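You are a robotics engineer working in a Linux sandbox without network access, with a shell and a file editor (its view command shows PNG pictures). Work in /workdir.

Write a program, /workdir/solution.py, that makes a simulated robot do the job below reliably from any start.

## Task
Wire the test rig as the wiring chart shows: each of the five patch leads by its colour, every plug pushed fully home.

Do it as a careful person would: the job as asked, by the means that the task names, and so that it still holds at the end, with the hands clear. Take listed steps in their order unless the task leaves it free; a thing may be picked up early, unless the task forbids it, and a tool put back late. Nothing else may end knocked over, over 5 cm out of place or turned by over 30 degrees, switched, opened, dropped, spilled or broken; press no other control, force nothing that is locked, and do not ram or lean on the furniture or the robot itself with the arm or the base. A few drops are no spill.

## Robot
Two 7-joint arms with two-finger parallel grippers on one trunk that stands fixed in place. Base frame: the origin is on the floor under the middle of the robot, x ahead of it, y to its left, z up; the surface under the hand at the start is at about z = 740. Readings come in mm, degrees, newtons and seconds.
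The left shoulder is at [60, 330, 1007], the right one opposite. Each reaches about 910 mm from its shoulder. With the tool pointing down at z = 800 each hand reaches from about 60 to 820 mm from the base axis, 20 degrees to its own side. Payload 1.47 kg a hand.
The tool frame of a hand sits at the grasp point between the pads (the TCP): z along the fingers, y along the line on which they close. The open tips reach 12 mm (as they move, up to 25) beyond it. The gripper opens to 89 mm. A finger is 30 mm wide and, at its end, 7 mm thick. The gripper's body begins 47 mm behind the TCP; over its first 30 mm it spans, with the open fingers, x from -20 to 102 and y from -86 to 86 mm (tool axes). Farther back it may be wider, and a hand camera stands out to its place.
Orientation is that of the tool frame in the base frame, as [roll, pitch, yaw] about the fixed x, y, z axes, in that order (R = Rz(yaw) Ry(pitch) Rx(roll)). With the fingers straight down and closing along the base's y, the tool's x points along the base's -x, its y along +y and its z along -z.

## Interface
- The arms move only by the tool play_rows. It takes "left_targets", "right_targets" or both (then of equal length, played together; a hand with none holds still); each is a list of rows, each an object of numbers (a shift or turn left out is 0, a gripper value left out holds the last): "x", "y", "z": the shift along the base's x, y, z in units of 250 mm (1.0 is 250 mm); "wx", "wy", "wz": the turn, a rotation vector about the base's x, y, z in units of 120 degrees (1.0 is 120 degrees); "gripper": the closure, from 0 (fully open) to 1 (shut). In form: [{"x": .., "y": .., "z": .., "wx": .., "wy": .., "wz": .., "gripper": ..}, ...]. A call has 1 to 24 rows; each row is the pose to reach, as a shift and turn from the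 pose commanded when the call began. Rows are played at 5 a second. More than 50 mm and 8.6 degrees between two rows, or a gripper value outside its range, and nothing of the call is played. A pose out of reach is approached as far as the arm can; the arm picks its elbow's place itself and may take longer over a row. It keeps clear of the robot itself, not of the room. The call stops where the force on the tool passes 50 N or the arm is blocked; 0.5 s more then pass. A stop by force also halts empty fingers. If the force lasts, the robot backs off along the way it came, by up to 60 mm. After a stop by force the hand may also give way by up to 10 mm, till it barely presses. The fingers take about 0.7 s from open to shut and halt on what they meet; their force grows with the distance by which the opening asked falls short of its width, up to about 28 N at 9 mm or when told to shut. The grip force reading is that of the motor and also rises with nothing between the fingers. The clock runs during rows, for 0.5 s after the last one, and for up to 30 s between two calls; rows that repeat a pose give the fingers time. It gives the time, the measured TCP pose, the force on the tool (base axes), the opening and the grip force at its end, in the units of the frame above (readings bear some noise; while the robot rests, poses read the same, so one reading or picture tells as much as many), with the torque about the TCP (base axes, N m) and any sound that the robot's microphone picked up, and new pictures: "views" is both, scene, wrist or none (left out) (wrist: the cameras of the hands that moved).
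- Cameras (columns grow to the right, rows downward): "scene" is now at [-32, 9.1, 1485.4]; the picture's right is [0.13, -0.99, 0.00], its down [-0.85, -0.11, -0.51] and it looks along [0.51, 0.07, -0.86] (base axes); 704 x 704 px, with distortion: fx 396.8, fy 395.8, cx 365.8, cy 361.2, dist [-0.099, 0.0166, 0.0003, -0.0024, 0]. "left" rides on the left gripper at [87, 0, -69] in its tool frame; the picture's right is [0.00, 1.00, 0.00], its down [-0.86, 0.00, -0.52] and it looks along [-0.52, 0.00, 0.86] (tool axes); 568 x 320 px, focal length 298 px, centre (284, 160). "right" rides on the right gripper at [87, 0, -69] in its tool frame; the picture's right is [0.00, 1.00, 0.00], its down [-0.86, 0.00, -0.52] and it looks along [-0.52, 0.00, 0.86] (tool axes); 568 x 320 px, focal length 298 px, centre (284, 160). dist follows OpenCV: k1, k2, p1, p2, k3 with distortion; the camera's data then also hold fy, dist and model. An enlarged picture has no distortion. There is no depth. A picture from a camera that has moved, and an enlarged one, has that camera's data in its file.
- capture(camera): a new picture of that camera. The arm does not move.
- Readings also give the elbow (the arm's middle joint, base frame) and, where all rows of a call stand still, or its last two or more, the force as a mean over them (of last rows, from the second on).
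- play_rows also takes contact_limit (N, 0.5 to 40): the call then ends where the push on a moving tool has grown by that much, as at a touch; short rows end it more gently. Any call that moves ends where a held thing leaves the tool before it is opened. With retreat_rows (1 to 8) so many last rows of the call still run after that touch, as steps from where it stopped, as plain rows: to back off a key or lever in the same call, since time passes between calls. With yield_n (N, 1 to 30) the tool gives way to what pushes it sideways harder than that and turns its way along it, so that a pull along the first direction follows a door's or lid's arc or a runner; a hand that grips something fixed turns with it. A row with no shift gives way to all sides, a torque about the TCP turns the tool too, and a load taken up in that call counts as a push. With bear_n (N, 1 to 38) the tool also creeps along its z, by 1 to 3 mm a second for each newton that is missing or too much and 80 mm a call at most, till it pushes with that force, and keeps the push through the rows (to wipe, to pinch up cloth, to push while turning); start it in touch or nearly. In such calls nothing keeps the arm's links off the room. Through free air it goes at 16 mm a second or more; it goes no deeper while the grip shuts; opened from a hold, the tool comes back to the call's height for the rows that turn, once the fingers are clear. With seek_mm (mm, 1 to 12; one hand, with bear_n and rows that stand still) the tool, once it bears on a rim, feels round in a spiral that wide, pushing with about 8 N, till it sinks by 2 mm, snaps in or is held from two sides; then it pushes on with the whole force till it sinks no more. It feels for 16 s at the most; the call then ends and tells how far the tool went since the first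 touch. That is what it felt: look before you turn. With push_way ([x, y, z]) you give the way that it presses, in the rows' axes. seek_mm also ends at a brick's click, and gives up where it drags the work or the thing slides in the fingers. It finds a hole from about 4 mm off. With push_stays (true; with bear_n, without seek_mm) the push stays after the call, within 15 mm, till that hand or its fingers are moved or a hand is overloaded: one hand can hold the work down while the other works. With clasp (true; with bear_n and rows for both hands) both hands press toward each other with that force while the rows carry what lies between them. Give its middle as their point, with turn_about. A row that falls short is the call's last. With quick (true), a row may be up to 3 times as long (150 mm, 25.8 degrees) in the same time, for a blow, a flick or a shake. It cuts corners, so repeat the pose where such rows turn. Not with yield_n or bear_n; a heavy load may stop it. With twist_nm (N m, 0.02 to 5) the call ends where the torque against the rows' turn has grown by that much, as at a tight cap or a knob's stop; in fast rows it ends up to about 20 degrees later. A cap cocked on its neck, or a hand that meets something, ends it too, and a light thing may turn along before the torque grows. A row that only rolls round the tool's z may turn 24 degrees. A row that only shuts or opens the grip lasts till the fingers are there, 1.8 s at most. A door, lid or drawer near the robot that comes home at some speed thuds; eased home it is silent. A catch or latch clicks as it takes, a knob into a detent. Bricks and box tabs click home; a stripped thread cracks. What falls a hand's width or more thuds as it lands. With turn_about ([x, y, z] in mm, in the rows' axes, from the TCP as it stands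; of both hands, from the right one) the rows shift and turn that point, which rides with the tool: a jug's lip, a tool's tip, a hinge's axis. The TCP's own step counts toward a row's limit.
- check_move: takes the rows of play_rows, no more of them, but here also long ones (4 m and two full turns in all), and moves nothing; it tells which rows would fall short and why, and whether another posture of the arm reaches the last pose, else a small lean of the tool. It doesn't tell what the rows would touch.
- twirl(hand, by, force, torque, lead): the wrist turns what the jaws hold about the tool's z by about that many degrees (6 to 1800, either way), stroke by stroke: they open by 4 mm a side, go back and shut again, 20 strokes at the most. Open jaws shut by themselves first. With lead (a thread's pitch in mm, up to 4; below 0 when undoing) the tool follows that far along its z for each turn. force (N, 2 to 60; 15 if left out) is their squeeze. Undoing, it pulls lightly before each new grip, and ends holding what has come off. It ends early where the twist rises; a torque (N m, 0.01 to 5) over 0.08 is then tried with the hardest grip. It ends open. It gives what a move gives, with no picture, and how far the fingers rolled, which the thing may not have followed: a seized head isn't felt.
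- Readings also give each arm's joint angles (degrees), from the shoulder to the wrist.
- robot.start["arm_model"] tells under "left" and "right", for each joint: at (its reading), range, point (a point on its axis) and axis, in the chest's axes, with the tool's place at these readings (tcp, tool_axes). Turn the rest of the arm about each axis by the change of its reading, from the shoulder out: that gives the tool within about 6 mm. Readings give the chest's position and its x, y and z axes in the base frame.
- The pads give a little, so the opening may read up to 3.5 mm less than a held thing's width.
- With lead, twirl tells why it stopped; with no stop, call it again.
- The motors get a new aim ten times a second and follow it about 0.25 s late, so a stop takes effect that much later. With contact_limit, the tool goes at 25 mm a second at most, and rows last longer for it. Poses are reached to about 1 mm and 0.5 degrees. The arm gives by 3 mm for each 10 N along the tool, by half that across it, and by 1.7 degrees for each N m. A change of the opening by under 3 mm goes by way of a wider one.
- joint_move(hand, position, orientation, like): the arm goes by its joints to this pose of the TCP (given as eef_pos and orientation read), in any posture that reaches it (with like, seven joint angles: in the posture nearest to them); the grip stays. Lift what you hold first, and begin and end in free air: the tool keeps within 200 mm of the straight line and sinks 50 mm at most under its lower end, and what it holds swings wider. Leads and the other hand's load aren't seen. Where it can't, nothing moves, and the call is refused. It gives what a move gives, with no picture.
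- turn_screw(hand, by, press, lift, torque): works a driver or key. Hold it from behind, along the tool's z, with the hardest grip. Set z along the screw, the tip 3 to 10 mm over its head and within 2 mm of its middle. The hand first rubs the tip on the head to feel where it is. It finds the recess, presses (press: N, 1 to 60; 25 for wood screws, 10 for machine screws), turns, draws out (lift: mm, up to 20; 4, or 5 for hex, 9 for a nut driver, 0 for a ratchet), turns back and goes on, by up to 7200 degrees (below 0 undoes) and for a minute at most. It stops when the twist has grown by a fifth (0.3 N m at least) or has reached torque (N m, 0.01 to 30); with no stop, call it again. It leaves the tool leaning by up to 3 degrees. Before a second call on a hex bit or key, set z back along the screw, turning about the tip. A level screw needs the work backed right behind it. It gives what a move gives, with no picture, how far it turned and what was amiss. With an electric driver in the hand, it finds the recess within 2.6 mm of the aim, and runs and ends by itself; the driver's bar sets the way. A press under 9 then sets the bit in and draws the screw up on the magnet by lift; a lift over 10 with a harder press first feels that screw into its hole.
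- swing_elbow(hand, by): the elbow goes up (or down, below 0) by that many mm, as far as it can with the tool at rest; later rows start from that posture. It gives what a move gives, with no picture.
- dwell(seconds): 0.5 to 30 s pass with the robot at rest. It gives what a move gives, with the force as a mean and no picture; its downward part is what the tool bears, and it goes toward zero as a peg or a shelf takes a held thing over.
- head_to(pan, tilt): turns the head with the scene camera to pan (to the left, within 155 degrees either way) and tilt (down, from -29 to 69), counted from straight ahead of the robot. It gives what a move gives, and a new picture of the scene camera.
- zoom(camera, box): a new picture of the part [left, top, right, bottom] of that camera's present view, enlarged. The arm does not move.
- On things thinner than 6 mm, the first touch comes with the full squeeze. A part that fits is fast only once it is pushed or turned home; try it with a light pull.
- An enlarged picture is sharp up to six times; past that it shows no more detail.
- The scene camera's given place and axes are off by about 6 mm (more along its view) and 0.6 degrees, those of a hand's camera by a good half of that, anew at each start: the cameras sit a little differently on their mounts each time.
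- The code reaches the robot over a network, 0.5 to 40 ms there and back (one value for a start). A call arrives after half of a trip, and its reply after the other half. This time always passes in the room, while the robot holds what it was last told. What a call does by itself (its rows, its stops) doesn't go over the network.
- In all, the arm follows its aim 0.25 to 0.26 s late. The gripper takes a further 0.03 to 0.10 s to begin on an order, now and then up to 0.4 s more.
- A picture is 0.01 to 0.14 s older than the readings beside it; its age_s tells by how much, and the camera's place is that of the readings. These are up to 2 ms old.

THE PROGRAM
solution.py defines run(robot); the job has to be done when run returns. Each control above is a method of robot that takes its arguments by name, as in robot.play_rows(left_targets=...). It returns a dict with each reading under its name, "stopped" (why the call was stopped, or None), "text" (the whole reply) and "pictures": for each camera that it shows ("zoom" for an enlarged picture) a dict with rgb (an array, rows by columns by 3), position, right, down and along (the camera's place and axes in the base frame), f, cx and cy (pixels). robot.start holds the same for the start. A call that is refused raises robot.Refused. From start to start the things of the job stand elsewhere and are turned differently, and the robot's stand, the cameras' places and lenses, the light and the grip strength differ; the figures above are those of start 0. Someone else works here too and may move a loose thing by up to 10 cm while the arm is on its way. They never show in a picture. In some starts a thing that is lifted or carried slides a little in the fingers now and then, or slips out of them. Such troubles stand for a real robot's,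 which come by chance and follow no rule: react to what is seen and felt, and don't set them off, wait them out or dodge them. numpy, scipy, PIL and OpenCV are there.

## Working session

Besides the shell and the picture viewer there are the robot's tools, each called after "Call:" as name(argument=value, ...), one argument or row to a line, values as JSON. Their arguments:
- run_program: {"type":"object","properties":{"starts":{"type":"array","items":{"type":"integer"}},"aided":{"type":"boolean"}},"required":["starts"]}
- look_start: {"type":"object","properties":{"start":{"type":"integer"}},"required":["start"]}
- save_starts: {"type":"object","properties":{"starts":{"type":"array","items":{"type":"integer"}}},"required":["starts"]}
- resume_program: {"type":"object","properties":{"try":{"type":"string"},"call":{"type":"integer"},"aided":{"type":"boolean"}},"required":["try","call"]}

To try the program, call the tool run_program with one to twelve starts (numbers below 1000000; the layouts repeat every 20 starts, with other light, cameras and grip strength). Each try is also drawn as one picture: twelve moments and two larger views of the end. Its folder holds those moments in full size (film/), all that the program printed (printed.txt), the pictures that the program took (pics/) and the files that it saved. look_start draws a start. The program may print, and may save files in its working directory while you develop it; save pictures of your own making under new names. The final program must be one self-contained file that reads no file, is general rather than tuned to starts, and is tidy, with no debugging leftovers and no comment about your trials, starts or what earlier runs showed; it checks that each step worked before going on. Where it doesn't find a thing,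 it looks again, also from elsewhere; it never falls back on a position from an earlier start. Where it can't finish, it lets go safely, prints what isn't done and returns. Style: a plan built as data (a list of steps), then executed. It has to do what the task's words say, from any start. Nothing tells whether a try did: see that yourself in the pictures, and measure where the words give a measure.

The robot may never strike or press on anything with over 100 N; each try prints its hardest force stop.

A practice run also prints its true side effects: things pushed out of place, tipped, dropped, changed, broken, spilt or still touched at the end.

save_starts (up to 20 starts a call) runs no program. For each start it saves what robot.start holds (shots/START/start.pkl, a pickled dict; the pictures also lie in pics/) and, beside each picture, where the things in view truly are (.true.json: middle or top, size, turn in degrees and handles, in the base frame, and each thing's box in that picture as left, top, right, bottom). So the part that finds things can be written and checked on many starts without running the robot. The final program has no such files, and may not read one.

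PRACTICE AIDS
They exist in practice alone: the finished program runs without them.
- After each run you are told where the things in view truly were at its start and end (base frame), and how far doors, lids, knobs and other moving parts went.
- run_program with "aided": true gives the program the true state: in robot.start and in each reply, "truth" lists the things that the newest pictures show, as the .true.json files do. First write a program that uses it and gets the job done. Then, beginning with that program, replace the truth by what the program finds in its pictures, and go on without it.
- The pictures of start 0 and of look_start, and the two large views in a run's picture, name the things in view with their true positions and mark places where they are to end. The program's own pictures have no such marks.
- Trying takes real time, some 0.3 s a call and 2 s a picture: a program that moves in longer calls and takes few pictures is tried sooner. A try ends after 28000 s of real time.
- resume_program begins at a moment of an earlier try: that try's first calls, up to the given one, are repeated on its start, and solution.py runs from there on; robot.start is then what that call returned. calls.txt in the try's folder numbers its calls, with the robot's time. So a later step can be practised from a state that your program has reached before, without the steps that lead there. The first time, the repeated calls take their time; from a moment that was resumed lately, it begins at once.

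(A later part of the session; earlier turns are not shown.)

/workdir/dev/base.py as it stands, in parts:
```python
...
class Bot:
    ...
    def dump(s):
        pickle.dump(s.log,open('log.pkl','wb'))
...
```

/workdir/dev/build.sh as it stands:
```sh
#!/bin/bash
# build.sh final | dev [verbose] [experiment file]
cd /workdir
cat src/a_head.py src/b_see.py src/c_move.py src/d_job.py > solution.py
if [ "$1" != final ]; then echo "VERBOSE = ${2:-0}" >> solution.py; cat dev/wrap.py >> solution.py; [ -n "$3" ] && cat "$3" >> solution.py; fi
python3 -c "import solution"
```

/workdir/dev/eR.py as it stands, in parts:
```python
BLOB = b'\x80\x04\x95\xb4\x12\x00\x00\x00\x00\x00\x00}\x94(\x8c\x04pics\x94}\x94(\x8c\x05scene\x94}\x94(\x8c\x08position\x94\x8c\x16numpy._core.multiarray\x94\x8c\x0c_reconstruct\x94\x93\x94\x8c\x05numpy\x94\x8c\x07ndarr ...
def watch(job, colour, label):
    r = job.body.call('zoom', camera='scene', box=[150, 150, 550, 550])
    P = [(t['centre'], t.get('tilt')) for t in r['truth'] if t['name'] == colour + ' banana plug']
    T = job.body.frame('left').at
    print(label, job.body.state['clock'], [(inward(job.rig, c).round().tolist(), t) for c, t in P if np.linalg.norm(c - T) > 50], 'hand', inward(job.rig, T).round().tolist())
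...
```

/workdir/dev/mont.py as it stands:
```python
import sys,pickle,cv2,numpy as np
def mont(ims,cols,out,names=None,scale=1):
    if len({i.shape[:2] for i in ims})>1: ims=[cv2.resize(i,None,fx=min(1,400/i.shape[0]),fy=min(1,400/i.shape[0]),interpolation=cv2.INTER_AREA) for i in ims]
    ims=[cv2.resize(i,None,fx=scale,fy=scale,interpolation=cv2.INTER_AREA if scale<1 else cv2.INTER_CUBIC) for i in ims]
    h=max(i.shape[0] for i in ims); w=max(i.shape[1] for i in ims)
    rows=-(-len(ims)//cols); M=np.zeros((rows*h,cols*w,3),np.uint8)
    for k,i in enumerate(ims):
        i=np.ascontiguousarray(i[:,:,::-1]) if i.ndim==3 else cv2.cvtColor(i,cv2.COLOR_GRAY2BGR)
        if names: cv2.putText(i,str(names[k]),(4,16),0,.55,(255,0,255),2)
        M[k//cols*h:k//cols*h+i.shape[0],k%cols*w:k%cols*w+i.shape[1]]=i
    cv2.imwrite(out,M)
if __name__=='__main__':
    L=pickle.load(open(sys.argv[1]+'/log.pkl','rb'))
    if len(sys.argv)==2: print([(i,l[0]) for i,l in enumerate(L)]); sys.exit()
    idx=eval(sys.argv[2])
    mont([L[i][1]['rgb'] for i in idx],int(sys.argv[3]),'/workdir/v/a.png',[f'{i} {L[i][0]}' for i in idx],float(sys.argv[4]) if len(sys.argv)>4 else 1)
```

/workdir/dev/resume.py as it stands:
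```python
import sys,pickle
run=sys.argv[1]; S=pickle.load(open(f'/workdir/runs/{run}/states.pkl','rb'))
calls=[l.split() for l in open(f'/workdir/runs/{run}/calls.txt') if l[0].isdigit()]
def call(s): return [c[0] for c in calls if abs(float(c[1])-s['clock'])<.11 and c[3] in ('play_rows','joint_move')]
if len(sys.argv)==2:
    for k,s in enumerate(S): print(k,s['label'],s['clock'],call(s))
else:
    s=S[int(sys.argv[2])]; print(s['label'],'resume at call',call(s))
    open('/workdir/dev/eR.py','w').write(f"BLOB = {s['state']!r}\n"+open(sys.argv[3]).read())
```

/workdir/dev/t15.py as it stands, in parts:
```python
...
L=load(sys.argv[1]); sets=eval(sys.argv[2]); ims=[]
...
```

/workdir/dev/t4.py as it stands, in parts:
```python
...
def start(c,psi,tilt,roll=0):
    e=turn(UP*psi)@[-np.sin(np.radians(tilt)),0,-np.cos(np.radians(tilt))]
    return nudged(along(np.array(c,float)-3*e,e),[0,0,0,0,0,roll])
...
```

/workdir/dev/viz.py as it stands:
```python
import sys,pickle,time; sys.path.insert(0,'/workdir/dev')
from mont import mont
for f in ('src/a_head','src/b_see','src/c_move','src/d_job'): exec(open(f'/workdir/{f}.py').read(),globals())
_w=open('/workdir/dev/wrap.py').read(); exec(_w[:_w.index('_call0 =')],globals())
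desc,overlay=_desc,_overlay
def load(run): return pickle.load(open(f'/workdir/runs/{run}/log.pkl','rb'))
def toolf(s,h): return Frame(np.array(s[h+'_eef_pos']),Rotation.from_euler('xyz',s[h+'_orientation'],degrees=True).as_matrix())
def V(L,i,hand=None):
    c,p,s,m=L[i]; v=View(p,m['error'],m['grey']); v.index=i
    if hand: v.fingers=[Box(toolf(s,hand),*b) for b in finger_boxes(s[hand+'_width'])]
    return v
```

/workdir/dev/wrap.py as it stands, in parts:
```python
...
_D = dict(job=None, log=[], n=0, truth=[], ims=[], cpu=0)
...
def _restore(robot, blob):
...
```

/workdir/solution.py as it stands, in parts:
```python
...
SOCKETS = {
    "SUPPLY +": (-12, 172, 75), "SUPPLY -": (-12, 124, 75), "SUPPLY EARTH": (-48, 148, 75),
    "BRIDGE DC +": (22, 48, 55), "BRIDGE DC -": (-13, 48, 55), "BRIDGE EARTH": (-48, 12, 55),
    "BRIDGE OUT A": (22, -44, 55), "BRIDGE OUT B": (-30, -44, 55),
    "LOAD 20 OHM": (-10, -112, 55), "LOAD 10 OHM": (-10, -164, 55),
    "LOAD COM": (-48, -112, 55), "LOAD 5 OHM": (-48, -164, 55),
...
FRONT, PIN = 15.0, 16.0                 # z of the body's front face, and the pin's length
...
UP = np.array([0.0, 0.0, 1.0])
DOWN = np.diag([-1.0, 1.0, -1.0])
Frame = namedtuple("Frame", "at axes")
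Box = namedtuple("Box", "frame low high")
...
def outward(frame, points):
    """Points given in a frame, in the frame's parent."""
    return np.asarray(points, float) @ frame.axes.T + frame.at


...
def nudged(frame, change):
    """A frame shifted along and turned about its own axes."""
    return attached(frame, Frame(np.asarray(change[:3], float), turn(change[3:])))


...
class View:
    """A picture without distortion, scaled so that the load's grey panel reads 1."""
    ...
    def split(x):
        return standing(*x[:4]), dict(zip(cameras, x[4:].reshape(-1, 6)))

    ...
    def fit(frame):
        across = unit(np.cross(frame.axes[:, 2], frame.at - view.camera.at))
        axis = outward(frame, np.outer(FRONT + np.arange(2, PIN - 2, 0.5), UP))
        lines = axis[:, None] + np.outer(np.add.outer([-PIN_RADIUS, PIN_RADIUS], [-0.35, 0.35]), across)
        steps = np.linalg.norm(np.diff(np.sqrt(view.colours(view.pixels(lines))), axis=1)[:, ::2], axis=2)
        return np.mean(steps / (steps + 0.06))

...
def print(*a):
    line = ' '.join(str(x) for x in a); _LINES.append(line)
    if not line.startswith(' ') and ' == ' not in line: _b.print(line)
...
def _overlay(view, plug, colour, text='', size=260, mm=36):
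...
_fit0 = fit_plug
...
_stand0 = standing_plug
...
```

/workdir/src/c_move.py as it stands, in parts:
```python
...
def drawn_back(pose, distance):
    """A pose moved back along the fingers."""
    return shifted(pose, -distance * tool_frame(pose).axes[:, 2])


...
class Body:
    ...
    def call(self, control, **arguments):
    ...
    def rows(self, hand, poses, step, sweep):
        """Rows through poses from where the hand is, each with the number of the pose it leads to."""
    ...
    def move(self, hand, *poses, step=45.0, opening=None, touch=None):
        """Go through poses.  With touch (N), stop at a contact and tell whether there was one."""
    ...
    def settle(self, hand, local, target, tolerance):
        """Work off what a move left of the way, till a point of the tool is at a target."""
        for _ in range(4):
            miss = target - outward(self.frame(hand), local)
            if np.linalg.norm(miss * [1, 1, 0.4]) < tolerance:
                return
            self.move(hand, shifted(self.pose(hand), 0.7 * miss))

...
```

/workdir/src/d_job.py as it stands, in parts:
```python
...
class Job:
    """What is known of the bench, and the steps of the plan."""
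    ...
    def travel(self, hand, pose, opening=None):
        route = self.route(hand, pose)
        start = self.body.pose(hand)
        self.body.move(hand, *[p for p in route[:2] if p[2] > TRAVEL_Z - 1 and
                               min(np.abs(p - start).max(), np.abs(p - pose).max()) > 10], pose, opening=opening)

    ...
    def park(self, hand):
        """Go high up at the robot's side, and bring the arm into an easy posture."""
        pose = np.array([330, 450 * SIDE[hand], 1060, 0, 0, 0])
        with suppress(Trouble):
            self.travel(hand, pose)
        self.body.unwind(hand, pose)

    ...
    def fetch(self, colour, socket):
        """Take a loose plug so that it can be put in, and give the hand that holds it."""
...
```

```bash
cd /workdir; cat dev/t15.py; cat > dev/t31.py <<'P'
import sys,pickle,numpy as np,cv2
sys.path.insert(0,'.'); sys.path.insert(0,'dev')
import solution as S
from mont import mont
run,colour,socket=sys.argv[1:4]; L=pickle.load(open(f'runs/{run}/log.pkl','rb')); ims=[];names=[]
for idx in eval(sys.argv[4]):
    V=[S.View(L[i][1],L[i][3]['error'],L[i][3]['grey']) for i in idx]
    rig=S.Frame(*L[idx[0]][3]['rig']); pt=S.outward(rig,S.SOCKETS[socket])
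    p=S._stand0(V,colour,pt); print(idx,p and (p.at-pt-15*S.UP).round(1))
    for i,v in zip(idx,V): ims.append(S._overlay(v,p or S.Frame(pt+15*S.UP,S.DOWN),colour,'',380,32)); names.append(i)
mont(ims,4,'v/a.png',names)
P
python3 dev/t31.py 018_start120 yellow "BRIDGE OUT A" "[[84,85,86,87],[88,89],[92,93]]"
```

```text
import viz,sys
from viz import *
L=load(sys.argv[1]); sets=eval(sys.argv[2]); ims=[]
W={'SUPPLY +':'red','BRIDGE DC +':'red','SUPPLY -':'black','BRIDGE DC -':'black','SUPPLY EARTH':'green','BRIDGE EARTH':'green','BRIDGE OUT A':'yellow','LOAD 10 OHM':'yellow','BRIDGE OUT B':'blue','LOAD COM':'blue'}
for idx in sets:
    m=L[idx[-1]][3]; rig=Frame(*m['rig']); vs=[V(L,i) for i in idx]
    for name,col in W.items():
        pt=outward(rig,SOCKETS[name])
        T=[t['centre'] for t in m['truth'] if t['name']==col+' banana plug' and np.linalg.norm(t['centre']-pt)<25]
        use=[v for v in vs if v.shows(v.pixels(pt+20*UP),10)]
        if not T or not use: continue
        p=standing_plug(use,col,pt)
        if not p: print(idx,name,None); continue
        print(idx,f'{name:14}',(p.at-pt-FRONT*UP).round(1),'true',round(T[0][2]-752-SOCKETS[name][2]),[(v.index,round(outline_share(v,p,col),2)) for v in use])
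        ims+=[overlay(v,p,col,f'{v.index} {name}',size=190,mm=28) for v in use]
mont(ims[:60],10,'v/a.png')
[84, 85, 86, 87] [-0.   0.1  2.7]
[88, 89] [ 0.2 -0.   2.2]
[92, 93] [ 0.1 -0.1  0.8]
```

View /workdir/v/a.png

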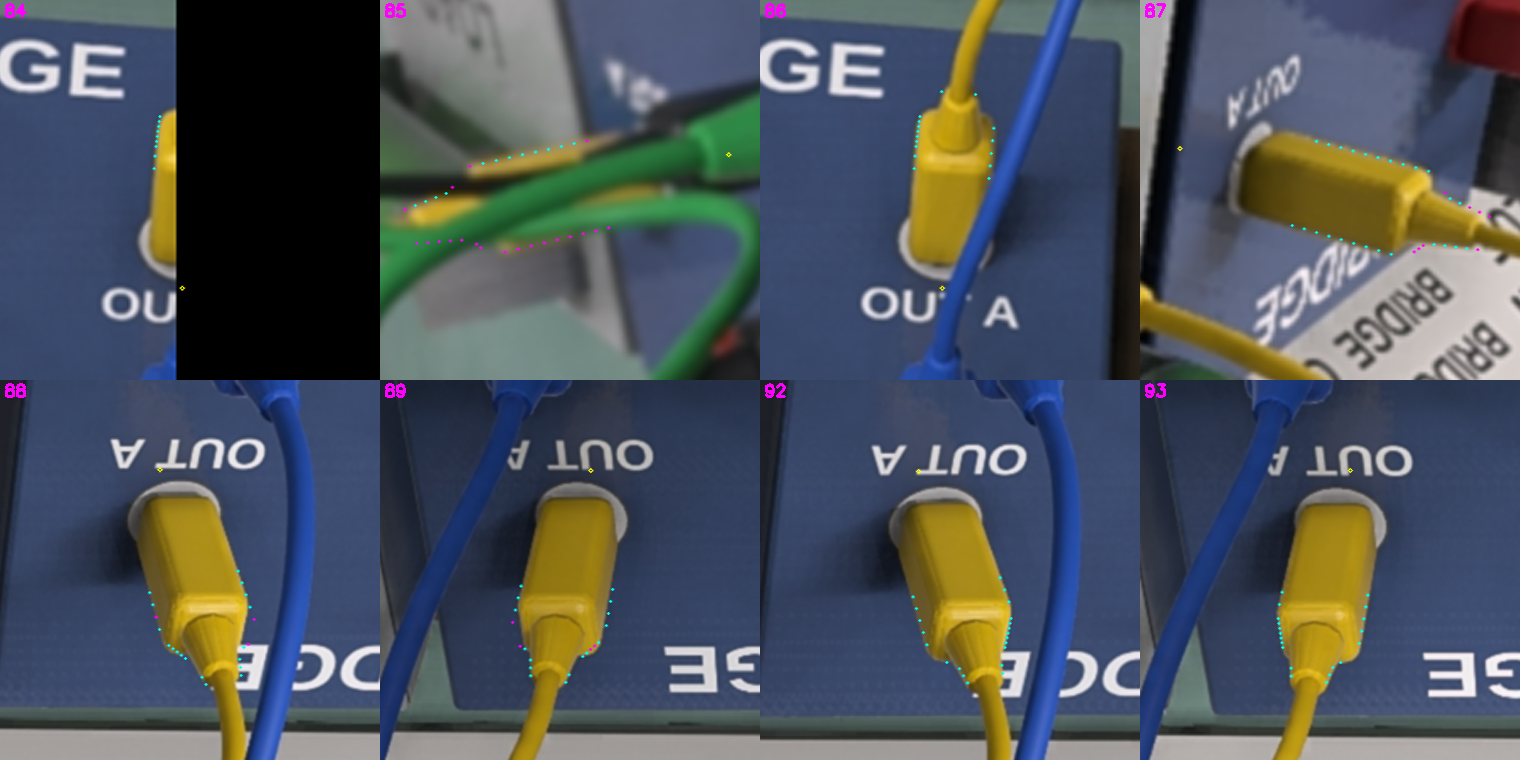

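```bash
cd /workdir; cat > dev/t32.py <<'P'
import sys,pickle,glob,re,numpy as np,cv2
from itertools import product
from multiprocessing import Pool
sys.path.insert(0,'.'); sys.path.insert(0,'dev')
import solution as S
from solution import *
W={'SUPPLY +':'red','BRIDGE DC +':'red','SUPPLY -':'black','BRIDGE DC -':'black','SUPPLY EARTH':'green','BRIDGE EARTH':'green','BRIDGE OUT A':'yellow','LOAD 10 OHM':'yellow','BRIDGE OUT B':'blue','LOAD COM':'blue'}
def stand(views,colour,socket,rolls,blind,rises=(0,5,10)):
    home = Frame(socket + FRONT * UP, DOWN)
    for view in views: view.blind = [Box(Frame(socket, np.eye(3)), (-9, -9, 0), (9, 9, blind))] if blind else []
    fits = [S._fit0(views, nudged(home, [0, 0, -rise, 0, 0, roll]), colour, home, (0.5, 0.5, 10, 1, 1, 60), (3, 2, 1)) for rise, roll in product(rises, rolls)]
    plug, shares = max(fits, key=lambda fit: fit[1].sum())
    return round(float(plug.at[2]-socket[2]-FRONT),1) if shares.sum()>.9 else None
def job(d):
    L=pickle.load(open(d+'/log.pkl','rb')); out=[]
    try: T=open(d+'/dev.txt').read()
    except: T=open(d+'/printed.txt').read()
    sets=[];last=None
    for l in T.split('\n'):
        m=re.search(r"== examine \('(.*?)'",l)
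        if m: last=m[1]
        m=re.match(r'  standing #(\d+)',l)
        if m:
            i=int(m[1])
            if L[i][0]=='scene':
                if all(s[0][0]!=i for s in sets): sets+=[(list(range(i,i+4)),n) for n in L[i][3]['seated']]
            else: sets.append(([i,i+1],last))
    for idx,n in sets:
        V=[View(L[i][1],L[i][3]['error'],L[i][3]['grey']) for i in idx]; m=L[idx[-1]][3]
        pt=outward(Frame(*m['rig']),SOCKETS[n])
        T=[t['centre'] for t in m['truth'] if t['name']==W[n]+' banana plug' and np.linalg.norm(t['centre']-pt)<25]
        if not T: continue
        out.append((d[5:],idx[0],len(idx),n,round(T[0][2]-752-SOCKETS[n][2]),[stand(V,W[n],pt,*a) for a in (((-22,22),7),((0,22,45,-22),7),((0,22,45,-22),0),((0,22,45,-22),2))]))
    return out
if __name__=='__main__':
    R=sum(Pool(6).map(job,sorted(glob.glob('runs/01[678]_*'))),[])
    pickle.dump(R,open('v/t32.pkl','wb'))
    for r in R:
        if r[2]==2 or r[4] or any(x is None or abs(x)>1.4 for x in r[5][1:]): print(r)
    for n in W:
        A=np.array([[np.nan if x is None else x for x in r[5]] for r in R if r[3]==n and r[4]==0 and r[2]==4]); print(n,np.nanmean(A,0).round(1),np.nanstd(A,0).round(1),np.nanmax(A,0))
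P
nproc; time python3 dev/t32.py
```

```text
2
('016_start27', 66, 4, 'BRIDGE DC +', 0, [0.6, 0.5, -1.7, 0.5])
('016_start27', 66, 4, 'SUPPLY -', 0, [-0.2, -0.2, -1.7, -0.3])
('016_start27', 66, 4, 'BRIDGE EARTH', 0, [0.9, 0.8, -1.6, 0.8])
('016_start42', 76, 4, 'BRIDGE DC +', 0, [0.2, -0.1, -1.8, -0.1])
('016_start42', 76, 4, 'SUPPLY -', 0, [-0.2, -0.1, -1.5, -0.3])
('016_start42', 76, 4, 'SUPPLY EARTH', 0, [0.3, 0.3, -1.8, 0.4])
('016_start42', 76, 4, 'BRIDGE EARTH', 0, [0.9, 1.0, -1.5, 0.9])
('016_start42', 80, 2, 'BRIDGE OUT B', 0, [0.8, 0.8, -0.1, 0.7])
('017_start101', 66, 4, 'SUPPLY -', 0, [-0.5, -0.5, -2.3, -0.6])
('017_start101', 66, 4, 'BRIDGE OUT B', 0, [1.7, 1.7, 0.1, 1.6])
('017_start101', 66, 4, 'BRIDGE EARTH', 0, [0.6, 0.6, -2.4, 0.6])
('017_start101', 70, 2, 'BRIDGE OUT B', 0, [1.4, 1.4, 0.2, 1.2])
('017_start103', 66, 4, 'BRIDGE DC +', 0, [1.8, 1.8, -0.1, -0.2])
('017_start103', 66, 4, 'SUPPLY -', 0, [-0.4, -0.4, -1.8, -0.5])
('017_start103', 66, 4, 'SUPPLY EARTH', 0, [0.5, 0.5, -2.1, -0.3])
('017_start103', 66, 4, 'BRIDGE EARTH', 0, [0.7, 0.8, -2.3, 0.8])
('017_start103', 70, 2, 'BRIDGE DC +', 0, [-0.3, -0.2, 0.2, -0.1])
('017_start105', 72, 4, 'SUPPLY -', 0, [-0.8, -0.8, -2.0, -0.7])
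('017_start105', 72, 4, 'BRIDGE OUT B', 0, [-0.8, 2.1, -0.1, -0.4])
('017_start105', 72, 4, 'BRIDGE EARTH', 0, [0.8, 0.8, -2.1, 0.8])
('017_start109', 71, 4, 'BRIDGE OUT A', 0, [1.8, 1.8, 0.2, 0.7])
('017_start109', 71, 4, 'SUPPLY -', 0, [0.1, 0.1, -1.5, 0.1])
('017_start109', 71, 4, 'BRIDGE OUT B', 0, [1.8, 2.0, 0.4, 1.1])
('017_start109', 75, 2, 'BRIDGE OUT A', 0, [1.4, 1.4, 0.7, 1.5])
('017_start109', 77, 2, 'LOAD COM', 0, [-0.5, -0.5, -0.7, -0.5])
('017_start109', 79, 2, 'BRIDGE OUT B', 0, [0.6, 0.5, -0.1, 0.6])
('018_start104', 83, 4, 'LOAD 10 OHM', 2, [1.8, 1.8, 1.8, 1.7])
('018_start104', 83, 4, 'SUPPLY -', 0, [0.1, 0.1, -1.6, 0.1])
('018_start104', 87, 2, 'LOAD 10 OHM', 2, [3.2, 2.4, 1.8, 2.4])
('018_start104', 89, 2, 'LOAD 10 OHM', 2, [2.9, 2.6, 2.1, 2.6])
('018_start104', 92, 2, 'LOAD 10 OHM', 0, [1.2, 1.2, 0.7, 1.2])
('018_start104', 95, 4, 'SUPPLY -', 0, [0.2, 0.2, -1.5, 0.2])
('018_start106', 72, 4, 'SUPPLY -', 0, [-0.4, -0.4, -1.7, -0.4])
('018_start106', 72, 4, 'SUPPLY EARTH', 0, [-0.1, 0.5, -2.0, 0.1])
('018_start106', 72, 4, 'BRIDGE EARTH', 0, [0.8, 1.0, -1.6, 1.0])
('018_start108', 85, 4, 'SUPPLY -', 0, [0.2, 0.0, -1.7, 0.0])
('018_start108', 85, 4, 'SUPPLY EARTH', 0, [-0.5, -0.5, -1.8, -0.5])
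('018_start108', 100, 4, 'BRIDGE DC +', 0, [-0.5, -0.6, -2.3, -0.5])
('018_start108', 100, 4, 'SUPPLY -', 0, [-0.0, -0.0, -1.8, -0.0])
('018_start108', 100, 4, 'BRIDGE OUT B', 0, [2.6, 2.6, 0.0, 2.0])
('018_start108', 100, 4, 'SUPPLY EARTH', 0, [0.1, 0.1, -2.0, -0.9])
('018_start108', 104, 2, 'BRIDGE OUT B', 0, [1.4, 0.4, -0.0, 0.4])
('018_start110', 76, 4, 'BRIDGE DC +', 1, [1.2, 1.2, 1.4, 1.3])
('018_start110', 76, 4, 'SUPPLY -', 0, [-0.3, -0.2, -1.6, -0.2])
('018_start110', 76, 4, 'BRIDGE DC -', 1, [0.7, 0.7, 1.0, 0.6])
('018_start110', 76, 4, 'SUPPLY EARTH', 0, [0.7, 0.7, -1.7, 0.7])
('018_start111', 66, 4, 'BRIDGE OUT A', 0, [1.5, 1.5, 0.4, 2.0])
('018_start111', 66, 4, 'BRIDGE DC +', 0, [-0.1, 0.1, -2.0, 0.0])
('018_start111', 66, 4, 'SUPPLY EARTH', 0, [0.5, 0.4, 1.8, -0.2])
('018_start111', 66, 4, 'BRIDGE EARTH', 0, [1.2, 2.7, -1.6, 1.1])
('018_start111', 70, 2, 'BRIDGE OUT B', 0, [0.2, 0.2, -0.5, 0.2])
('018_start112', 68, 4, 'SUPPLY -', 0, [0.1, 0.1, -1.6, 0.1])
('018_start112', 68, 4, 'SUPPLY EARTH', 0, [0.6, 0.6, -2.1, 0.6])
('018_start112', 72, 2, 'BRIDGE OUT B', 0, [0.8, 0.8, 0.4, 0.9])
('018_start113', 72, 4, 'BRIDGE DC +', 0, [-0.4, -0.2, -2.1, -0.3])
('018_start113', 72, 4, 'SUPPLY -', 0, [-0.3, -0.3, -1.9, -0.3])
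('018_start113', 72, 4, 'BRIDGE OUT B', 0, [1.3, 1.8, -0.5, 1.5])
('018_start113', 72, 4, 'SUPPLY EARTH', 0, [0.3, -0.2, -2.2, -0.5])
('018_start115', 74, 4, 'SUPPLY -', 0, [0.1, -0.0, -1.5, -0.0])
('018_start115', 74, 4, 'BRIDGE EARTH', 0, [1.1, 1.1, -1.7, 1.5])
('018_start116', 66, 4, 'BRIDGE DC +', 0, [-0.2, 0.1, -2.3, -0.1])
('018_start116', 66, 4, 'BRIDGE OUT B', 0, [4.4, 3.1, 0.2, 0.1])
('018_start116', 70, 2, 'BRIDGE OUT B', 0, [0.2, -0.0, -1.0, 0.0])
('018_start118', 66, 4, 'SUPPLY -', 1, [0.5, 0.5, -1.9, 0.6])
('018_start118', 66, 4, 'BRIDGE EARTH', 0, [0.8, 0.6, -1.7, 0.7])
('018_start119', 90, 2, 'BRIDGE EARTH', 5, [5.2, 5.2, 5.0, 5.2])
('018_start119', 94, 4, 'SUPPLY -', 0, [-0.4, -0.4, -1.5, -0.1])
('018_start119', 94, 4, 'BRIDGE OUT B', 0, [1.5, 1.5, 0.6, 1.2])
('018_start119', 94, 4, 'SUPPLY EARTH', 0, [0.8, 0.9, -1.8, 0.9])
('018_start119', 94, 4, 'BRIDGE EARTH', 0, [1.3, 1.3, -1.6, 1.4])
('018_start120', 84, 4, 'BRIDGE OUT A', 0, [2.7, 2.7, 0.2, 1.2])
('018_start120', 84, 4, 'BRIDGE DC +', 0, [-0.1, -0.1, -2.0, -0.1])
('018_start120', 84, 4, 'SUPPLY -', 0, [-0.1, -0.2, -1.7, -0.1])
('018_start120', 84, 4, 'SUPPLY EARTH', 0, [0.5, 0.5, -1.8, 0.5])
('018_start120', 84, 4, 'BRIDGE EARTH', 0, [1.1, 0.7, -2.0, 0.7])
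('018_start120', 88, 2, 'BRIDGE OUT A', 0, [2.2, 0.6, 0.1, 0.6])
('018_start120', 90, 2, 'BRIDGE OUT A', 0, [1.8, 1.1, 0.5, 1.1])
('018_start120', 92, 2, 'BRIDGE OUT A', 0, [0.8, 0.8, 0.3, 0.8])
('018_start120', 95, 4, 'SUPPLY -', 0, [-0.0, 0.2, -1.7, 0.2])
('018_start120', 95, 4, 'BRIDGE OUT B', 0, [1.4, -0.1, -0.1, 1.6])
('018_start120', 95, 4, 'SUPPLY EARTH', 0, [0.3, 0.3, -1.8, 0.5])
('018_start120', 95, 4, 'BRIDGE EARTH', 0, [1.2, 1.2, -2.0, 1.1])
SUPPLY + [0.5 0.5 1.  0.6] [0.3 0.3 0.3 0.3] [1.1 1.1 1.3 1. ]
BRIDGE DC + [ 0.2  0.2 -0.8  0.1] [0.5 0.5 1.1 0.3] [1.8 1.8 0.6 0.5]
SUPPLY - [-0.1 -0.1 -1.6 -0.1] [0.3 0.3 0.5 0.3] [0.2 0.2 0.4 0.2]
BRIDGE DC - [-0.1 -0.1 -0.  -0.1] [0.3 0.2 0.3 0.2] [0.4 0.4 0.6 0.4]
SUPPLY EARTH [ 0.4  0.5 -0.7  0.4] [0.4 0.4 1.3 0.5] [1.2 1.3 1.8 1.2]
BRIDGE EARTH [ 1.   1.  -1.   0.9] [0.3 0.5 1.  0.3] [1.6 2.7 0.7 1.5]
BRIDGE OUT A [0.6 0.7 0.2 0.6] [0.7 0.6 0.2 0.4] [2.7 2.7 0.6 2. ]
LOAD 10 OHM [0.2 0.2 0.3 0.3] [0.2 0.3 0.2 0.2] [0.6 0.6 0.6 0.6]
BRIDGE OUT B [1.5 1.1 0.1 0.8] [1.2 0.8 0.3 0.7] [4.4 3.1 0.6 2. ]
LOAD COM [ 0.3 -0.   0.2 -0.1] [0.7 0.3 0.1 0.3] [2.  0.5 0.5 0.7]
real	6m20.517s
user	11m40.962s
sys	0m3.845s
```

```bash
cd /workdir; python3 - <<'P'
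import pickle,numpy as np
s=pickle.load(open('shots/0/start.pkl','rb'))
for j in s['arm_model']['left']['joints'] if 'joints' in s['arm_model']['left'] else s['arm_model']['left'].items(): print(j)
P
python3 dev/resume.py 018_start108 | sed -n 10,16p; cat > dev/e5.py <<'P'
def experiment(robot):
    job = _restore(robot, BLOB); b = job.body
    job.hints['black'] = np.array([275., 109, 750])
    r0 = b.robot.check_move
    try: job.fetch('black', 'BRIDGE DC -')
    except Trouble as t: print(t)
    print(b.state['text'])
P
python3 dev/resume.py 018_start108 12 dev/e5.py; dev/build.sh dev 1 dev/eR.py
```

```text
('at', [53.87, -28.81, -39.75, 122.24, -18.18, 81.14, -159.34])
('range', [[-175.0, 175.0], [-116.0, 118.0], [-175.0, 175.0], [-3.0, 181.0], [-175.0, 175.0], [-95.0, 178.0], [-175.0, 175.0]])
('point', [[60.0, 330.0, 0.0], [60.0, 330.0, 0.0], [-23.2, 444.0, 256.7], [24.7, 435.3, 276.2], [360.5, 334.4, 296.2], [360.5, 334.4, 296.2], [431.6, 307.5, 199.2]])
('axis', [[0.0, 0.0, -1.0], [0.8077, 0.5896, 0.0], [0.2841, -0.3892, -0.8762], [0.2906, 0.9059, -0.3082], [-0.9244, 0.3489, 0.1541], [0.3532, 0.9356, 0.0], [0.0, 0.0, 1.0]])
('slides', [False, False, False, False, False, False, False])
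('tcp', [431.6, 307.5, 49.4])
('tool_axes', [[-1.0, 0.0004, 0.0], [0.0004, 1.0, 0.0], [0.0, 0.0, -1.0]])
9 ('closed', 'left', 'black') 234.8 ['171']
10 ('connect', 'black', 'BRIDGE DC -') 262.5 ['186']
11 ('closed', 'left', 'black') 284.0 ['203']
12 ('connect', 'black', 'BRIDGE DC -') 302.1 ['211']
13 ('closed', 'left', 'black') 342.8 ['240']
14 ('connect', 'black', 'BRIDGE DC -') 349.2 ['244']
15 ('closed', 'left', 'black') 391.5 ['280']
('connect', 'black', 'BRIDGE DC -') resume at call ['211']
```

```bash
cd /workdir; sed -i '/hints/d' dev/e5.py; python3 dev/resume.py 018_start108 12 dev/e5.py; dev/build.sh dev 1 dev/eR.py
```

```text
('connect', 'black', 'BRIDGE DC -') resume at call ['211']
```

Call:
resume_program(
  try="018_start108",
  call=211,
  aided=true,
)

```text
start 108: the program ran to its end; ended at 322 s after 21 calls; force stops 0; side effects: black patch b is still touched; picture: runs/019_start108/film.png
truly, at the start (base frame, mm): red patch lead middle [462.0, 461.0, 748.0]; red banana plug middle [357.0, 481.0, 751.0], turned -90.0 degrees; red banana plug middle [357.0, 441.0, 751.0], turned -90.0 degrees; black patch lead middle [462.0, 385.0, 748.0]; black banana plug middle [357.0, 405.0, 751.0], turned -90.0 degrees; black banana plug middle [357.0, 365.0, 751.0], turned -90.0 degrees; green patch lead middle [462.0, 309.0, 748.0]; green banana plug middle [357.0, 329.0, 751.0], turned -90.0 degrees; green banana plug middle [357.0, 289.0, 751.0], turned -90.0 degrees; yellow patch lead middle [461.0, -252.0, 748.0]; yellow banana plug middle [362.0, -212.0, 751.0], turned -101.0 degrees; yellow banana plug middle [355.0, -252.0, 751.0], turned -101.0 degrees; blue patch lead middle [447.0, -327.0, 748.0]; blue banana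 plug middle [348.0, -287.0, 751.0], turned -101.0 degrees; blue banana plug middle [340.0, -326.0, 751.0], turned -101.0 degrees; test rig middle [458.0, 45.0, 783.0], turned -89.0 degrees
truly, at the end (base frame, mm): red patch lead middle [509.0, 207.0, 846.0]; red banana plug middle [498.0, 85.0, 805.0], turned -108.0 degrees; red banana plug middle [444.0, 216.0, 827.0], turned -74.0 degrees; black patch lead middle [462.0, 385.0, 748.0]; black banana plug middle [357.0, 405.0, 751.0], turned -90.0 degrees; black banana plug middle [357.0, 366.0, 752.0], turned -89.0 degrees; green patch lead middle [462.0, 309.0, 748.0]; green banana plug middle [357.0, 329.0, 751.0], turned -90.0 degrees; green banana plug middle [357.0, 289.0, 751.0], turned -90.0 degrees; yellow patch lead middle [449.0, -64.0, 824.0]; yellow banana plug middle [323.0, -9.0, 753.0], turned -134.0 degrees; yellow banana plug middle [450.0, -119.0, 807.0], turned -90.0 degrees; blue patch lead middle [447.0, -327.0, 748.0]; blue banana plug middle [348.0, -287.0, 751.0], turned -101.0 degrees; blue banana plug middle [340.0, -326.0, 751.0], turned -101.0 degrees; first lead tray middle [430.0, 385.0, 744.0], turned -90.0 degrees
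clock: 322.4
left_eef_pos: [379.8, 366.6, 770.1]
left_orientation: [179.9, -62.2, -179.9]
left_contact_force: [-0.2, -0.3, 1.2]
left_mean force: [0.05, -0.11, 0.17]
left_torque: [-0.01, 0.0, -0.01]
left_width: 13.1
left_finger_force: 20.0
left_joint angles: [130.5, -65.2, -123.0, 97.7, -33.9, 111.4, -150.3]
left_elbow: [274.2, 511.6, 1103.0]
right_eef_pos: [402.6, -326.7, 909.9]
right_orientation: [129.7, -0.2, 180.0]
right_contact_force: [0.1, 0.3, 0.1]
right_mean force: [-0.21, 0.19, -0.04]
right_torque: [0.02, 0.0, -0.01]
right_width: 24.2
right_finger_force: 0.0
right_joint angles: [66.0, -82.4, -84.0, 140.5, -32.9, 68.6, -163.6]
right_elbow: [-9.8, -617.1, 1047.8]
left joints allow a turn about the tool's z of: [50.0, -350.0]
chest position: [0.2, -0.1, 1007.0]
chest axes: [[1.0, 0.0, 0.0], [0.0, 1.0, 0.0], [0.0, 0.0, 1.0]]
head pan, tilt: [5.6, 56.8]
calls 18 pictures 6 cpu 8
```

```bash
cd /workdir; ls runs | tail -3; cat runs/019_start108/dev.txt | cut -c1-220 | head -40; ls -la src solution.py
```

```text
018_start119
018_start120
019_start108
299.0 call 0 == look_round () cpu 2
    301.4 l n9 [393.1, 414.8, 907.6, -0.6, -50.4, -0.6] F [0.0, 0.4, -0.3] w 23.8 0.0 q [62, -91, -83, 130, -37, 84, -168] el 1011 
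  rig now [458.6  45.4 740.4] 0.66
    306.6 l n10 [306.1, 486.8, 992.3, 0.1, -0.2, 9.9] F [-0.3, 0.6, -0.2] w 88.9 0.2 q [55, -67, -53, 133, -45, 107, -160] el 1149 
    308.7 l n3 [305.4, 355.4, 991.6, 0.1, 0.0, 10.0] F [-0.6, 0.0, -0.6] w 88.9 0.0 q [62, -62, -46, 141, -33, 99, -144] el 1180 
  stereo #3 black [361.0, 405.0, 752.0] true [([357.0, 405.0, 751.0], -90.0, 90), ([357.0, 365.0, 751.0], -90.0, 90)]
     found c[357.7, 365.7, 752.1] psi -0 tilt 92.2 roll -1 [0.87, 0.86] clutter 0.013
     found c[357.7, 405.7, 752.3] psi -0 tilt 93.8 roll -2 [0.82, 0.87] clutter 0.017
    316.4 l n12 [423.8, 362.9, 795.4, -0.5, 0.1, 62.2] F [-0.3, 0.5, 0.7] w 21.9 0.0 q [138, -67, -123, 85, -33, 118, -152] el 1096 
  refit #5 c[357.8, 365.7, 752.1] psi -0 tilt 92.0 roll -0 [0.86] true [([357.0, 365.0, 751.0], -90.0, 90)]
    319.1 l n4 [380.0, 366.1, 775.4, -0.1, 0.1, 62.2] F [-0.3, -0.1, -0.3] w 21.9 0.0 q [130, -65, -122, 98, -34, 112, -150] el 1104 
    319.8 l n1 [380.2, 365.9, 778.7, 0.0, 0.0, 62.1] F [-0.4, -0.1, -0.5] w 21.9 0.1 q [130, -64, -122, 98, -33, 112, -150] el 1111 
    321.3 l n5 [379.8, 366.6, 770.1, 0.0, 0.0, 62.2] F [0.4, 0.5, 0.9] w 21.9 0.0 q [130, -65, -123, 98, -34, 111, -150] el 1103 
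    322.4 l n2 [379.8, 366.6, 770.1, 0.0, 0.0, 62.2] F [0.05, -0.11, 0.17] w 13.1 20.0 q [130, -65, -123, 98, -34, 111, -150] el 1103 
  closed left pose [379.0, 366.0, 771.0, -0.0, 0.0, 62.0] nominal [-8.2  0.  25.3] held [-7.2 -0.  25.2] w 13.1 true [([357.0, 366.0, 752.0], -89.0, 90)]
clock: 322.4
left_eef_pos: [379.8, 366.6, 770.1]
left_orientation: [179.9, -62.2, -179.9]
left_contact_force: [-0.2, -0.3, 1.2]
left_mean force: [0.05, -0.11, 0.17]
left_torque: [-0.01, 0.0, -0.01]
left_width: 13.1
left_finger_force: 20.0
left_joint angles: [130.5, -65.2, -123.0, 97.7, -33.9, 111.4, -150.3]
left_elbow: [274.2, 511.6, 1103.0]
right_eef_pos: [402.6, -326.7, 909.9]
right_orientation: [129.7, -0.2, 180.0]
right_contact_force: [0.1, 0.3, 0.1]
right_mean force: [-0.21, 0.19, -0.04]
right_torque: [0.02, 0.0, -0.01]
right_width: 24.2
right_finger_force: 0.0
right_joint angles: [66.0, -82.4, -84.0, 140.5, -32.9, 68.6, -163.6]
right_elbow: [-9.8, -617.1, 1047.8]
left joints allow a turn about the tool's z of: [50.0, -350.0]
chest position: [0.2, -0.1, 1007.0]
chest axes: [[1.0, 0.0, 0.0], [0.0, 1.0, 0.0], [0.0, 0.0, 1.0]]
head pan, tilt: [5.6, 56.8]
calls 18 pictures 6 cpu 8
-rw-r--r-- 1 agent agent 80758 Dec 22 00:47 solution.py

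src:
total 72
drwxr-xr-x 2 agent agent  4096 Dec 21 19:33 .
drwxr-xr-x 9 agent agent  4096 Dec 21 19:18 ..
-rw-r--r-- 1 agent agent  7743 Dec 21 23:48 a_head.py
-rw-r--r-- 1 agent agent 18261 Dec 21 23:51 b_see.py
-rw-r--r-- 1 agent agent  8990 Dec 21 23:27 c_move.py
-rw-r--r-- 1 agent agent 24427 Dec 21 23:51 d_job.py
```

```bash
cd /workdir; python3 - <<'P'
import pickle,numpy as np
L=pickle.load(open('runs/018_start108/log.pkl','rb'))
for i in range(44,51): print(i,L[i][0],L[i][2]['clock'],L[i][2]['left_eef_pos'],L[i][2]['left_orientation'],L[i][2]['left_joint angles'],L[i][2]['left_elbow'])
P
cat > dev/e5.py <<'P'
def experiment(robot):
    job = _D['job'] = Job(robot); b = job.body; h = 'left'
    job.park('left'); job.park('right')
    job.travel(h, np.array([393.1, 414.8, 907.6, -0.6, -50.4, -0.6]))
    for p in ([238, 191, 990, 0, 0, 10], [238, 61, 990, 0, 0, 10]): job.travel(h, np.array(p, float), 89)
    pose = np.array([292, 114, 800, 13, 0, 41.]); 
    print(b.robot.check_move(left_targets=[r for _, r in b.rows(h, [drawn_back(pose, 50), pose], 300, 50)])['text'])
    job.travel(h, drawn_back(pose, 50), 30); print('want', drawn_back(pose, 50).round(1))
    for _ in range(3): b.call('dwell', seconds=0.5); print('  dwell', b.pose(h).round(1), b.state['left_joint angles'])
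    b.move(h, drawn_back(pose, 25), pose, step=15)
    for _ in range(3): b.call('dwell', seconds=0.5); print('  dwell', b.pose(h).round(1), b.state['left_joint angles'])
    try: b.settle(h, np.zeros(3), pose[:3], 1.0)
    except Trouble as t: print(t)
    for _ in range(3): b.call('dwell', seconds=0.5); print('  dwell', b.pose(h).round(1), b.state['left_joint angles'])
    for by in (40, -80):
        b.call('swing_elbow', hand=h, by=by); print('  swing', by, b.pose(h).round(1), b.state['left_joint angles'], b.state['left_elbow'])
        b.move(h, pose); b.move(h, pose)
P
dev/build.sh dev 1 dev/e5.py
```

```text
44 scene 305.4 [392.4, 414.8, 907.4] [-130.0, 0.2, 179.9] [62.8, -93.9, -81.7, 129.9, -39.1, 86.2, -165.3] [-26.2, 617.2, 996.7]
45 scene 305.4 [392.4, 414.8, 907.4] [-130.0, 0.2, 179.9] [62.8, -93.9, -81.7, 129.9, -39.1, 86.2, -165.3] [-26.2, 617.2, 996.7]
46 right 311.3 [392.4, 414.9, 907.4] [-129.9, 0.2, 179.9] [62.8, -93.9, -81.7, 129.9, -39.1, 86.2, -165.4] [-27.3, 613.3, 991.3]
47 right 313.6 [392.5, 414.8, 907.4] [-129.9, 0.2, 179.9] [62.8, -93.9, -81.7, 129.9, -39.1, 86.2, -165.3] [-27.3, 611.9, 996.4]
48 left 324.0 [239.4, 192.0, 992.3] [-180.0, -9.9, -179.8] [78.0, -54.6, -33.0, 147.1, -17.9, 88.2, -119.8] [42.9, 542.4, 1211.1]
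49 left 326.3 [240.8, 60.3, 990.9] [-180.0, -9.9, 179.7] [90.9, -30.0, -33.8, 135.6, -7.7, 75.0, -116.6] [89.4, 436.6, 1283.2]
50 left 339.0 [320.9, 118.5, 811.7] [180.0, -40.9, -167.1] [80.3, 29.9, -60.1, 126.0, 43.0, 85.4, -174.5] [131.0, 173.3, 1249.5]
```

Call:
run_program(
  starts=[108],
  aided=true,
)

```text
start 108: the program ran to its end; ended at 35 s after 26 calls; force stops 0; side effects: none; picture: runs/020_start108/film.png
truly, at the start (base frame, mm): red patch lead middle [462.0, 461.0, 748.0]; red banana plug middle [357.0, 481.0, 751.0], turned -90.0 degrees; red banana plug middle [357.0, 441.0, 751.0], turned -90.0 degrees; black patch lead middle [462.0, 385.0, 748.0]; black banana plug middle [357.0, 405.0, 751.0], turned -90.0 degrees; black banana plug middle [357.0, 365.0, 751.0], turned -90.0 degrees; green patch lead middle [462.0, 309.0, 748.0]; green banana plug middle [357.0, 329.0, 751.0], turned -90.0 degrees; green banana plug middle [357.0, 289.0, 751.0], turned -90.0 degrees; yellow patch lead middle [461.0, -252.0, 748.0]; yellow banana plug middle [362.0, -212.0, 751.0], turned -101.0 degrees; yellow banana plug middle [355.0, -252.0, 751.0], turned -101.0 degrees; blue patch lead middle [447.0, -327.0, 748.0]; blue banana plug middle [348.0, -287.0, 751.0], turned -101.0 degrees; blue banana plug middle [340.0, -326.0, 751.0], turned -101.0 degrees; test rig middle [458.0, 45.0, 783.0], turned -89.0 degrees
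truly, at the end (base frame, mm): red patch lead middle [462.0, 461.0, 748.0]; red banana plug middle [357.0, 481.0, 751.0], turned -90.0 degrees; red banana plug middle [357.0, 441.0, 751.0], turned -90.0 degrees; black patch lead middle [462.0, 385.0, 748.0]; black banana plug middle [357.0, 405.0, 751.0], turned -90.0 degrees; black banana plug middle [357.0, 365.0, 751.0], turned -90.0 degrees; green patch lead middle [462.0, 309.0, 748.0]; green banana plug middle [357.0, 329.0, 751.0], turned -90.0 degrees; green banana plug middle [357.0, 289.0, 751.0], turned -90.0 degrees; yellow patch lead middle [461.0, -252.0, 748.0]; yellow banana plug middle [362.0, -212.0, 751.0], turned -101.0 degrees; yellow banana plug middle [355.0, -252.0, 751.0], turned -101.0 degrees; blue patch lead middle [447.0, -327.0, 748.0]; blue banana plug middle [348.0, -287.0, 751.0], turned -101.0 degrees; blue banana plug middle [340.0, -326.0, 751.0], turned -101.0 degrees; test rig middle [458.0, 45.0, 783.0], turned -89.0 degrees
every row is in reach
want [324.  121.4 837.7  13.    0.   41. ]
calls 25 pictures 0 cpu 2
```

```bash
cd /workdir; cat runs/020_start108/dev.txt | cut -c1-260
```

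```text
0.0 call 0 == park ('left',) cpu 2
    2.3 l n5 [330.4, 449.5, 1060.4, 0.0, 0.0, 0.0] F [-0.3, 0.1, -0.4] w 89.0 0.1 q [46, -57, -41, 130, -34, 98, -165] el 1196 
    3.1 l n0 [330.4, 449.4, 1060.3, 0.0, 0.0, 0.0] F [0.6, -0.1, -0.1] w 89.0 0.1 q [46, -57, -41, 131, -34, 98, -165] el 1196 
3.1 call 2 == park ('right',) cpu 2
    6.3 r n10 [331.8, -451.6, 1060.8, -0.1, 0.0, -0.0] F [-1.0, 0.9, -0.1] w 88.8 0.1 q [35, -51, -38, 131, -28, 92, -172] el 1226 
    7.9 r n0 [330.6, -449.6, 1059.8, -0.1, 0.0, -0.0] F [0.2, -1.2, -0.1] w 88.8 0.0 q [42, -55, -40, 131, -32, 95, -168] el 1208 
    11.0 l n9 [394.0, 414.8, 907.7, -0.9, -50.4, -0.6] F [-0.3, -0.5, -0.7] w 89.0 0.1 q [63, -91, -82, 130, -37, 85, -167] el 1006 
    13.5 l n10 [236.1, 191.6, 989.9, 0.3, 0.4, 9.9] F [0.3, 2.1, 0.4] w 89.0 0.1 q [76, -54, -31, 148, -17, 88, -121] el 1217 
    14.6 l n3 [237.0, 61.6, 990.9, -0.3, 0.1, 10.0] F [-0.4, -0.6, 0.3] w 89.0 0.2 q [88, -30, -31, 136, -6, 75, -117] el 1285 
every row is in reach
    17.3 l n10 [323.7, 119.7, 838.1, 13.5, -0.5, 40.9] F [-0.6, -0.5, -0.7] w 29.6 0.0 q [81, 25, -62, 126, 40, 86, -171] el 1263 
want [324.  121.4 837.7  13.    0.   41. ]
  dwell [ 3.237e+02  1.197e+02  8.384e+02  1.350e+01 -5.000e-01  4.080e+01] [81.2, 24.8, -61.9, 125.8, 39.4, 86.4, -171.1]
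  dwell [ 3.238e+02  1.197e+02  8.384e+02  1.350e+01 -5.000e-01  4.080e+01] [81.2, 24.8, -61.9, 125.8, 39.4, 86.4, -171.1]
  dwell [ 3.238e+02  1.197e+02  8.384e+02  1.350e+01 -5.000e-01  4.080e+01] [81.2, 24.8, -61.9, 125.8, 39.4, 86.4, -171.1]
    21.8 l n4 [293.8, 116.5, 799.3, 12.9, 0.2, 41.3] F [-0.2, -0.1, 0.5] w 29.6 0.0 q [82, 27, -59, 131, 43, 81, -173] el 1256 
  dwell [2.938e+02 1.164e+02 7.995e+02 1.290e+01 2.000e-01 4.130e+01] [82.5, 26.8, -58.8, 131.1, 43.2, 81.1, -173.4]
  dwell [2.935e+02 1.163e+02 7.995e+02 1.290e+01 2.000e-01 4.130e+01] [82.5, 26.8, -58.7, 131.2, 43.2, 81.2, -173.4]
  dwell [2.934e+02 1.164e+02 7.995e+02 1.290e+01 2.000e-01 4.130e+01] [82.5, 26.8, -58.7, 131.2, 43.2, 81.2, -173.4]
    25.6 l n1 [292.5, 113.4, 799.5, 12.9, 0.2, 41.3] F [0.3, 0.1, -0.7] w 29.6 0.0 q [83, 27, -58, 131, 43, 81, -173] el 1257 
  dwell [2.925e+02 1.136e+02 7.995e+02 1.290e+01 2.000e-01 4.130e+01] [82.7, 26.7, -58.5, 131.1, 43.4, 81.1, -173.1]
  dwell [2.925e+02 1.136e+02 7.995e+02 1.290e+01 2.000e-01 4.130e+01] [82.7, 26.7, -58.5, 131.1, 43.4, 81.1, -173.1]
  dwell [2.925e+02 1.136e+02 7.995e+02 1.290e+01 2.000e-01 4.130e+01] [82.7, 26.7, -58.5, 131.1, 43.4, 81.1, -173.1]
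  swing 40 [2.924e+02 1.136e+02 7.996e+02 1.290e+01 2.000e-01 4.130e+01] [65.2, 18.5, -39.7, 132.2, 35.8, 74.7, -166.5] [145.6, 224.9, 1272.3]
    30.4 l n1 [292.3, 114.7, 799.7, 12.9, 0.1, 40.8] F [-0.8, 0.4, -0.3] w 29.6 0.1 q [66, 18, -40, 133, 36, 74, -166] el 1273 
    31.1 l n1 [292.3, 113.5, 799.4, 12.8, 0.1, 40.8] F [0.2, -0.8, 0.1] w 29.6 0.1 q [66, 18, -40, 133, 36, 74, -166] el 1273 
  swing -80 [292.4 113.8 799.3  13.2   0.   40.9] [-43.6, 38.5, 70.4, 135.0, -8.9, 63.1, -128.0] [234.6, 430.1, 1225.9]
    34.2 l n1 [292.4, 113.3, 800.7, 13.2, 0.0, 41.0] F [-0.1, 0.1, 0.4] w 29.6 0.1 q [-44, 38, 70, 135, -9, 63, -128] el 1225 
    34.9 l n1 [292.1, 114.1, 800.6, 12.6, -0.0, 41.0] F [0.4, -0.4, -0.2] w 29.6 0.0 q [-44, 38, 70, 135, -9, 64, -128] el 1225 
calls 25 pictures 0 cpu 2
```

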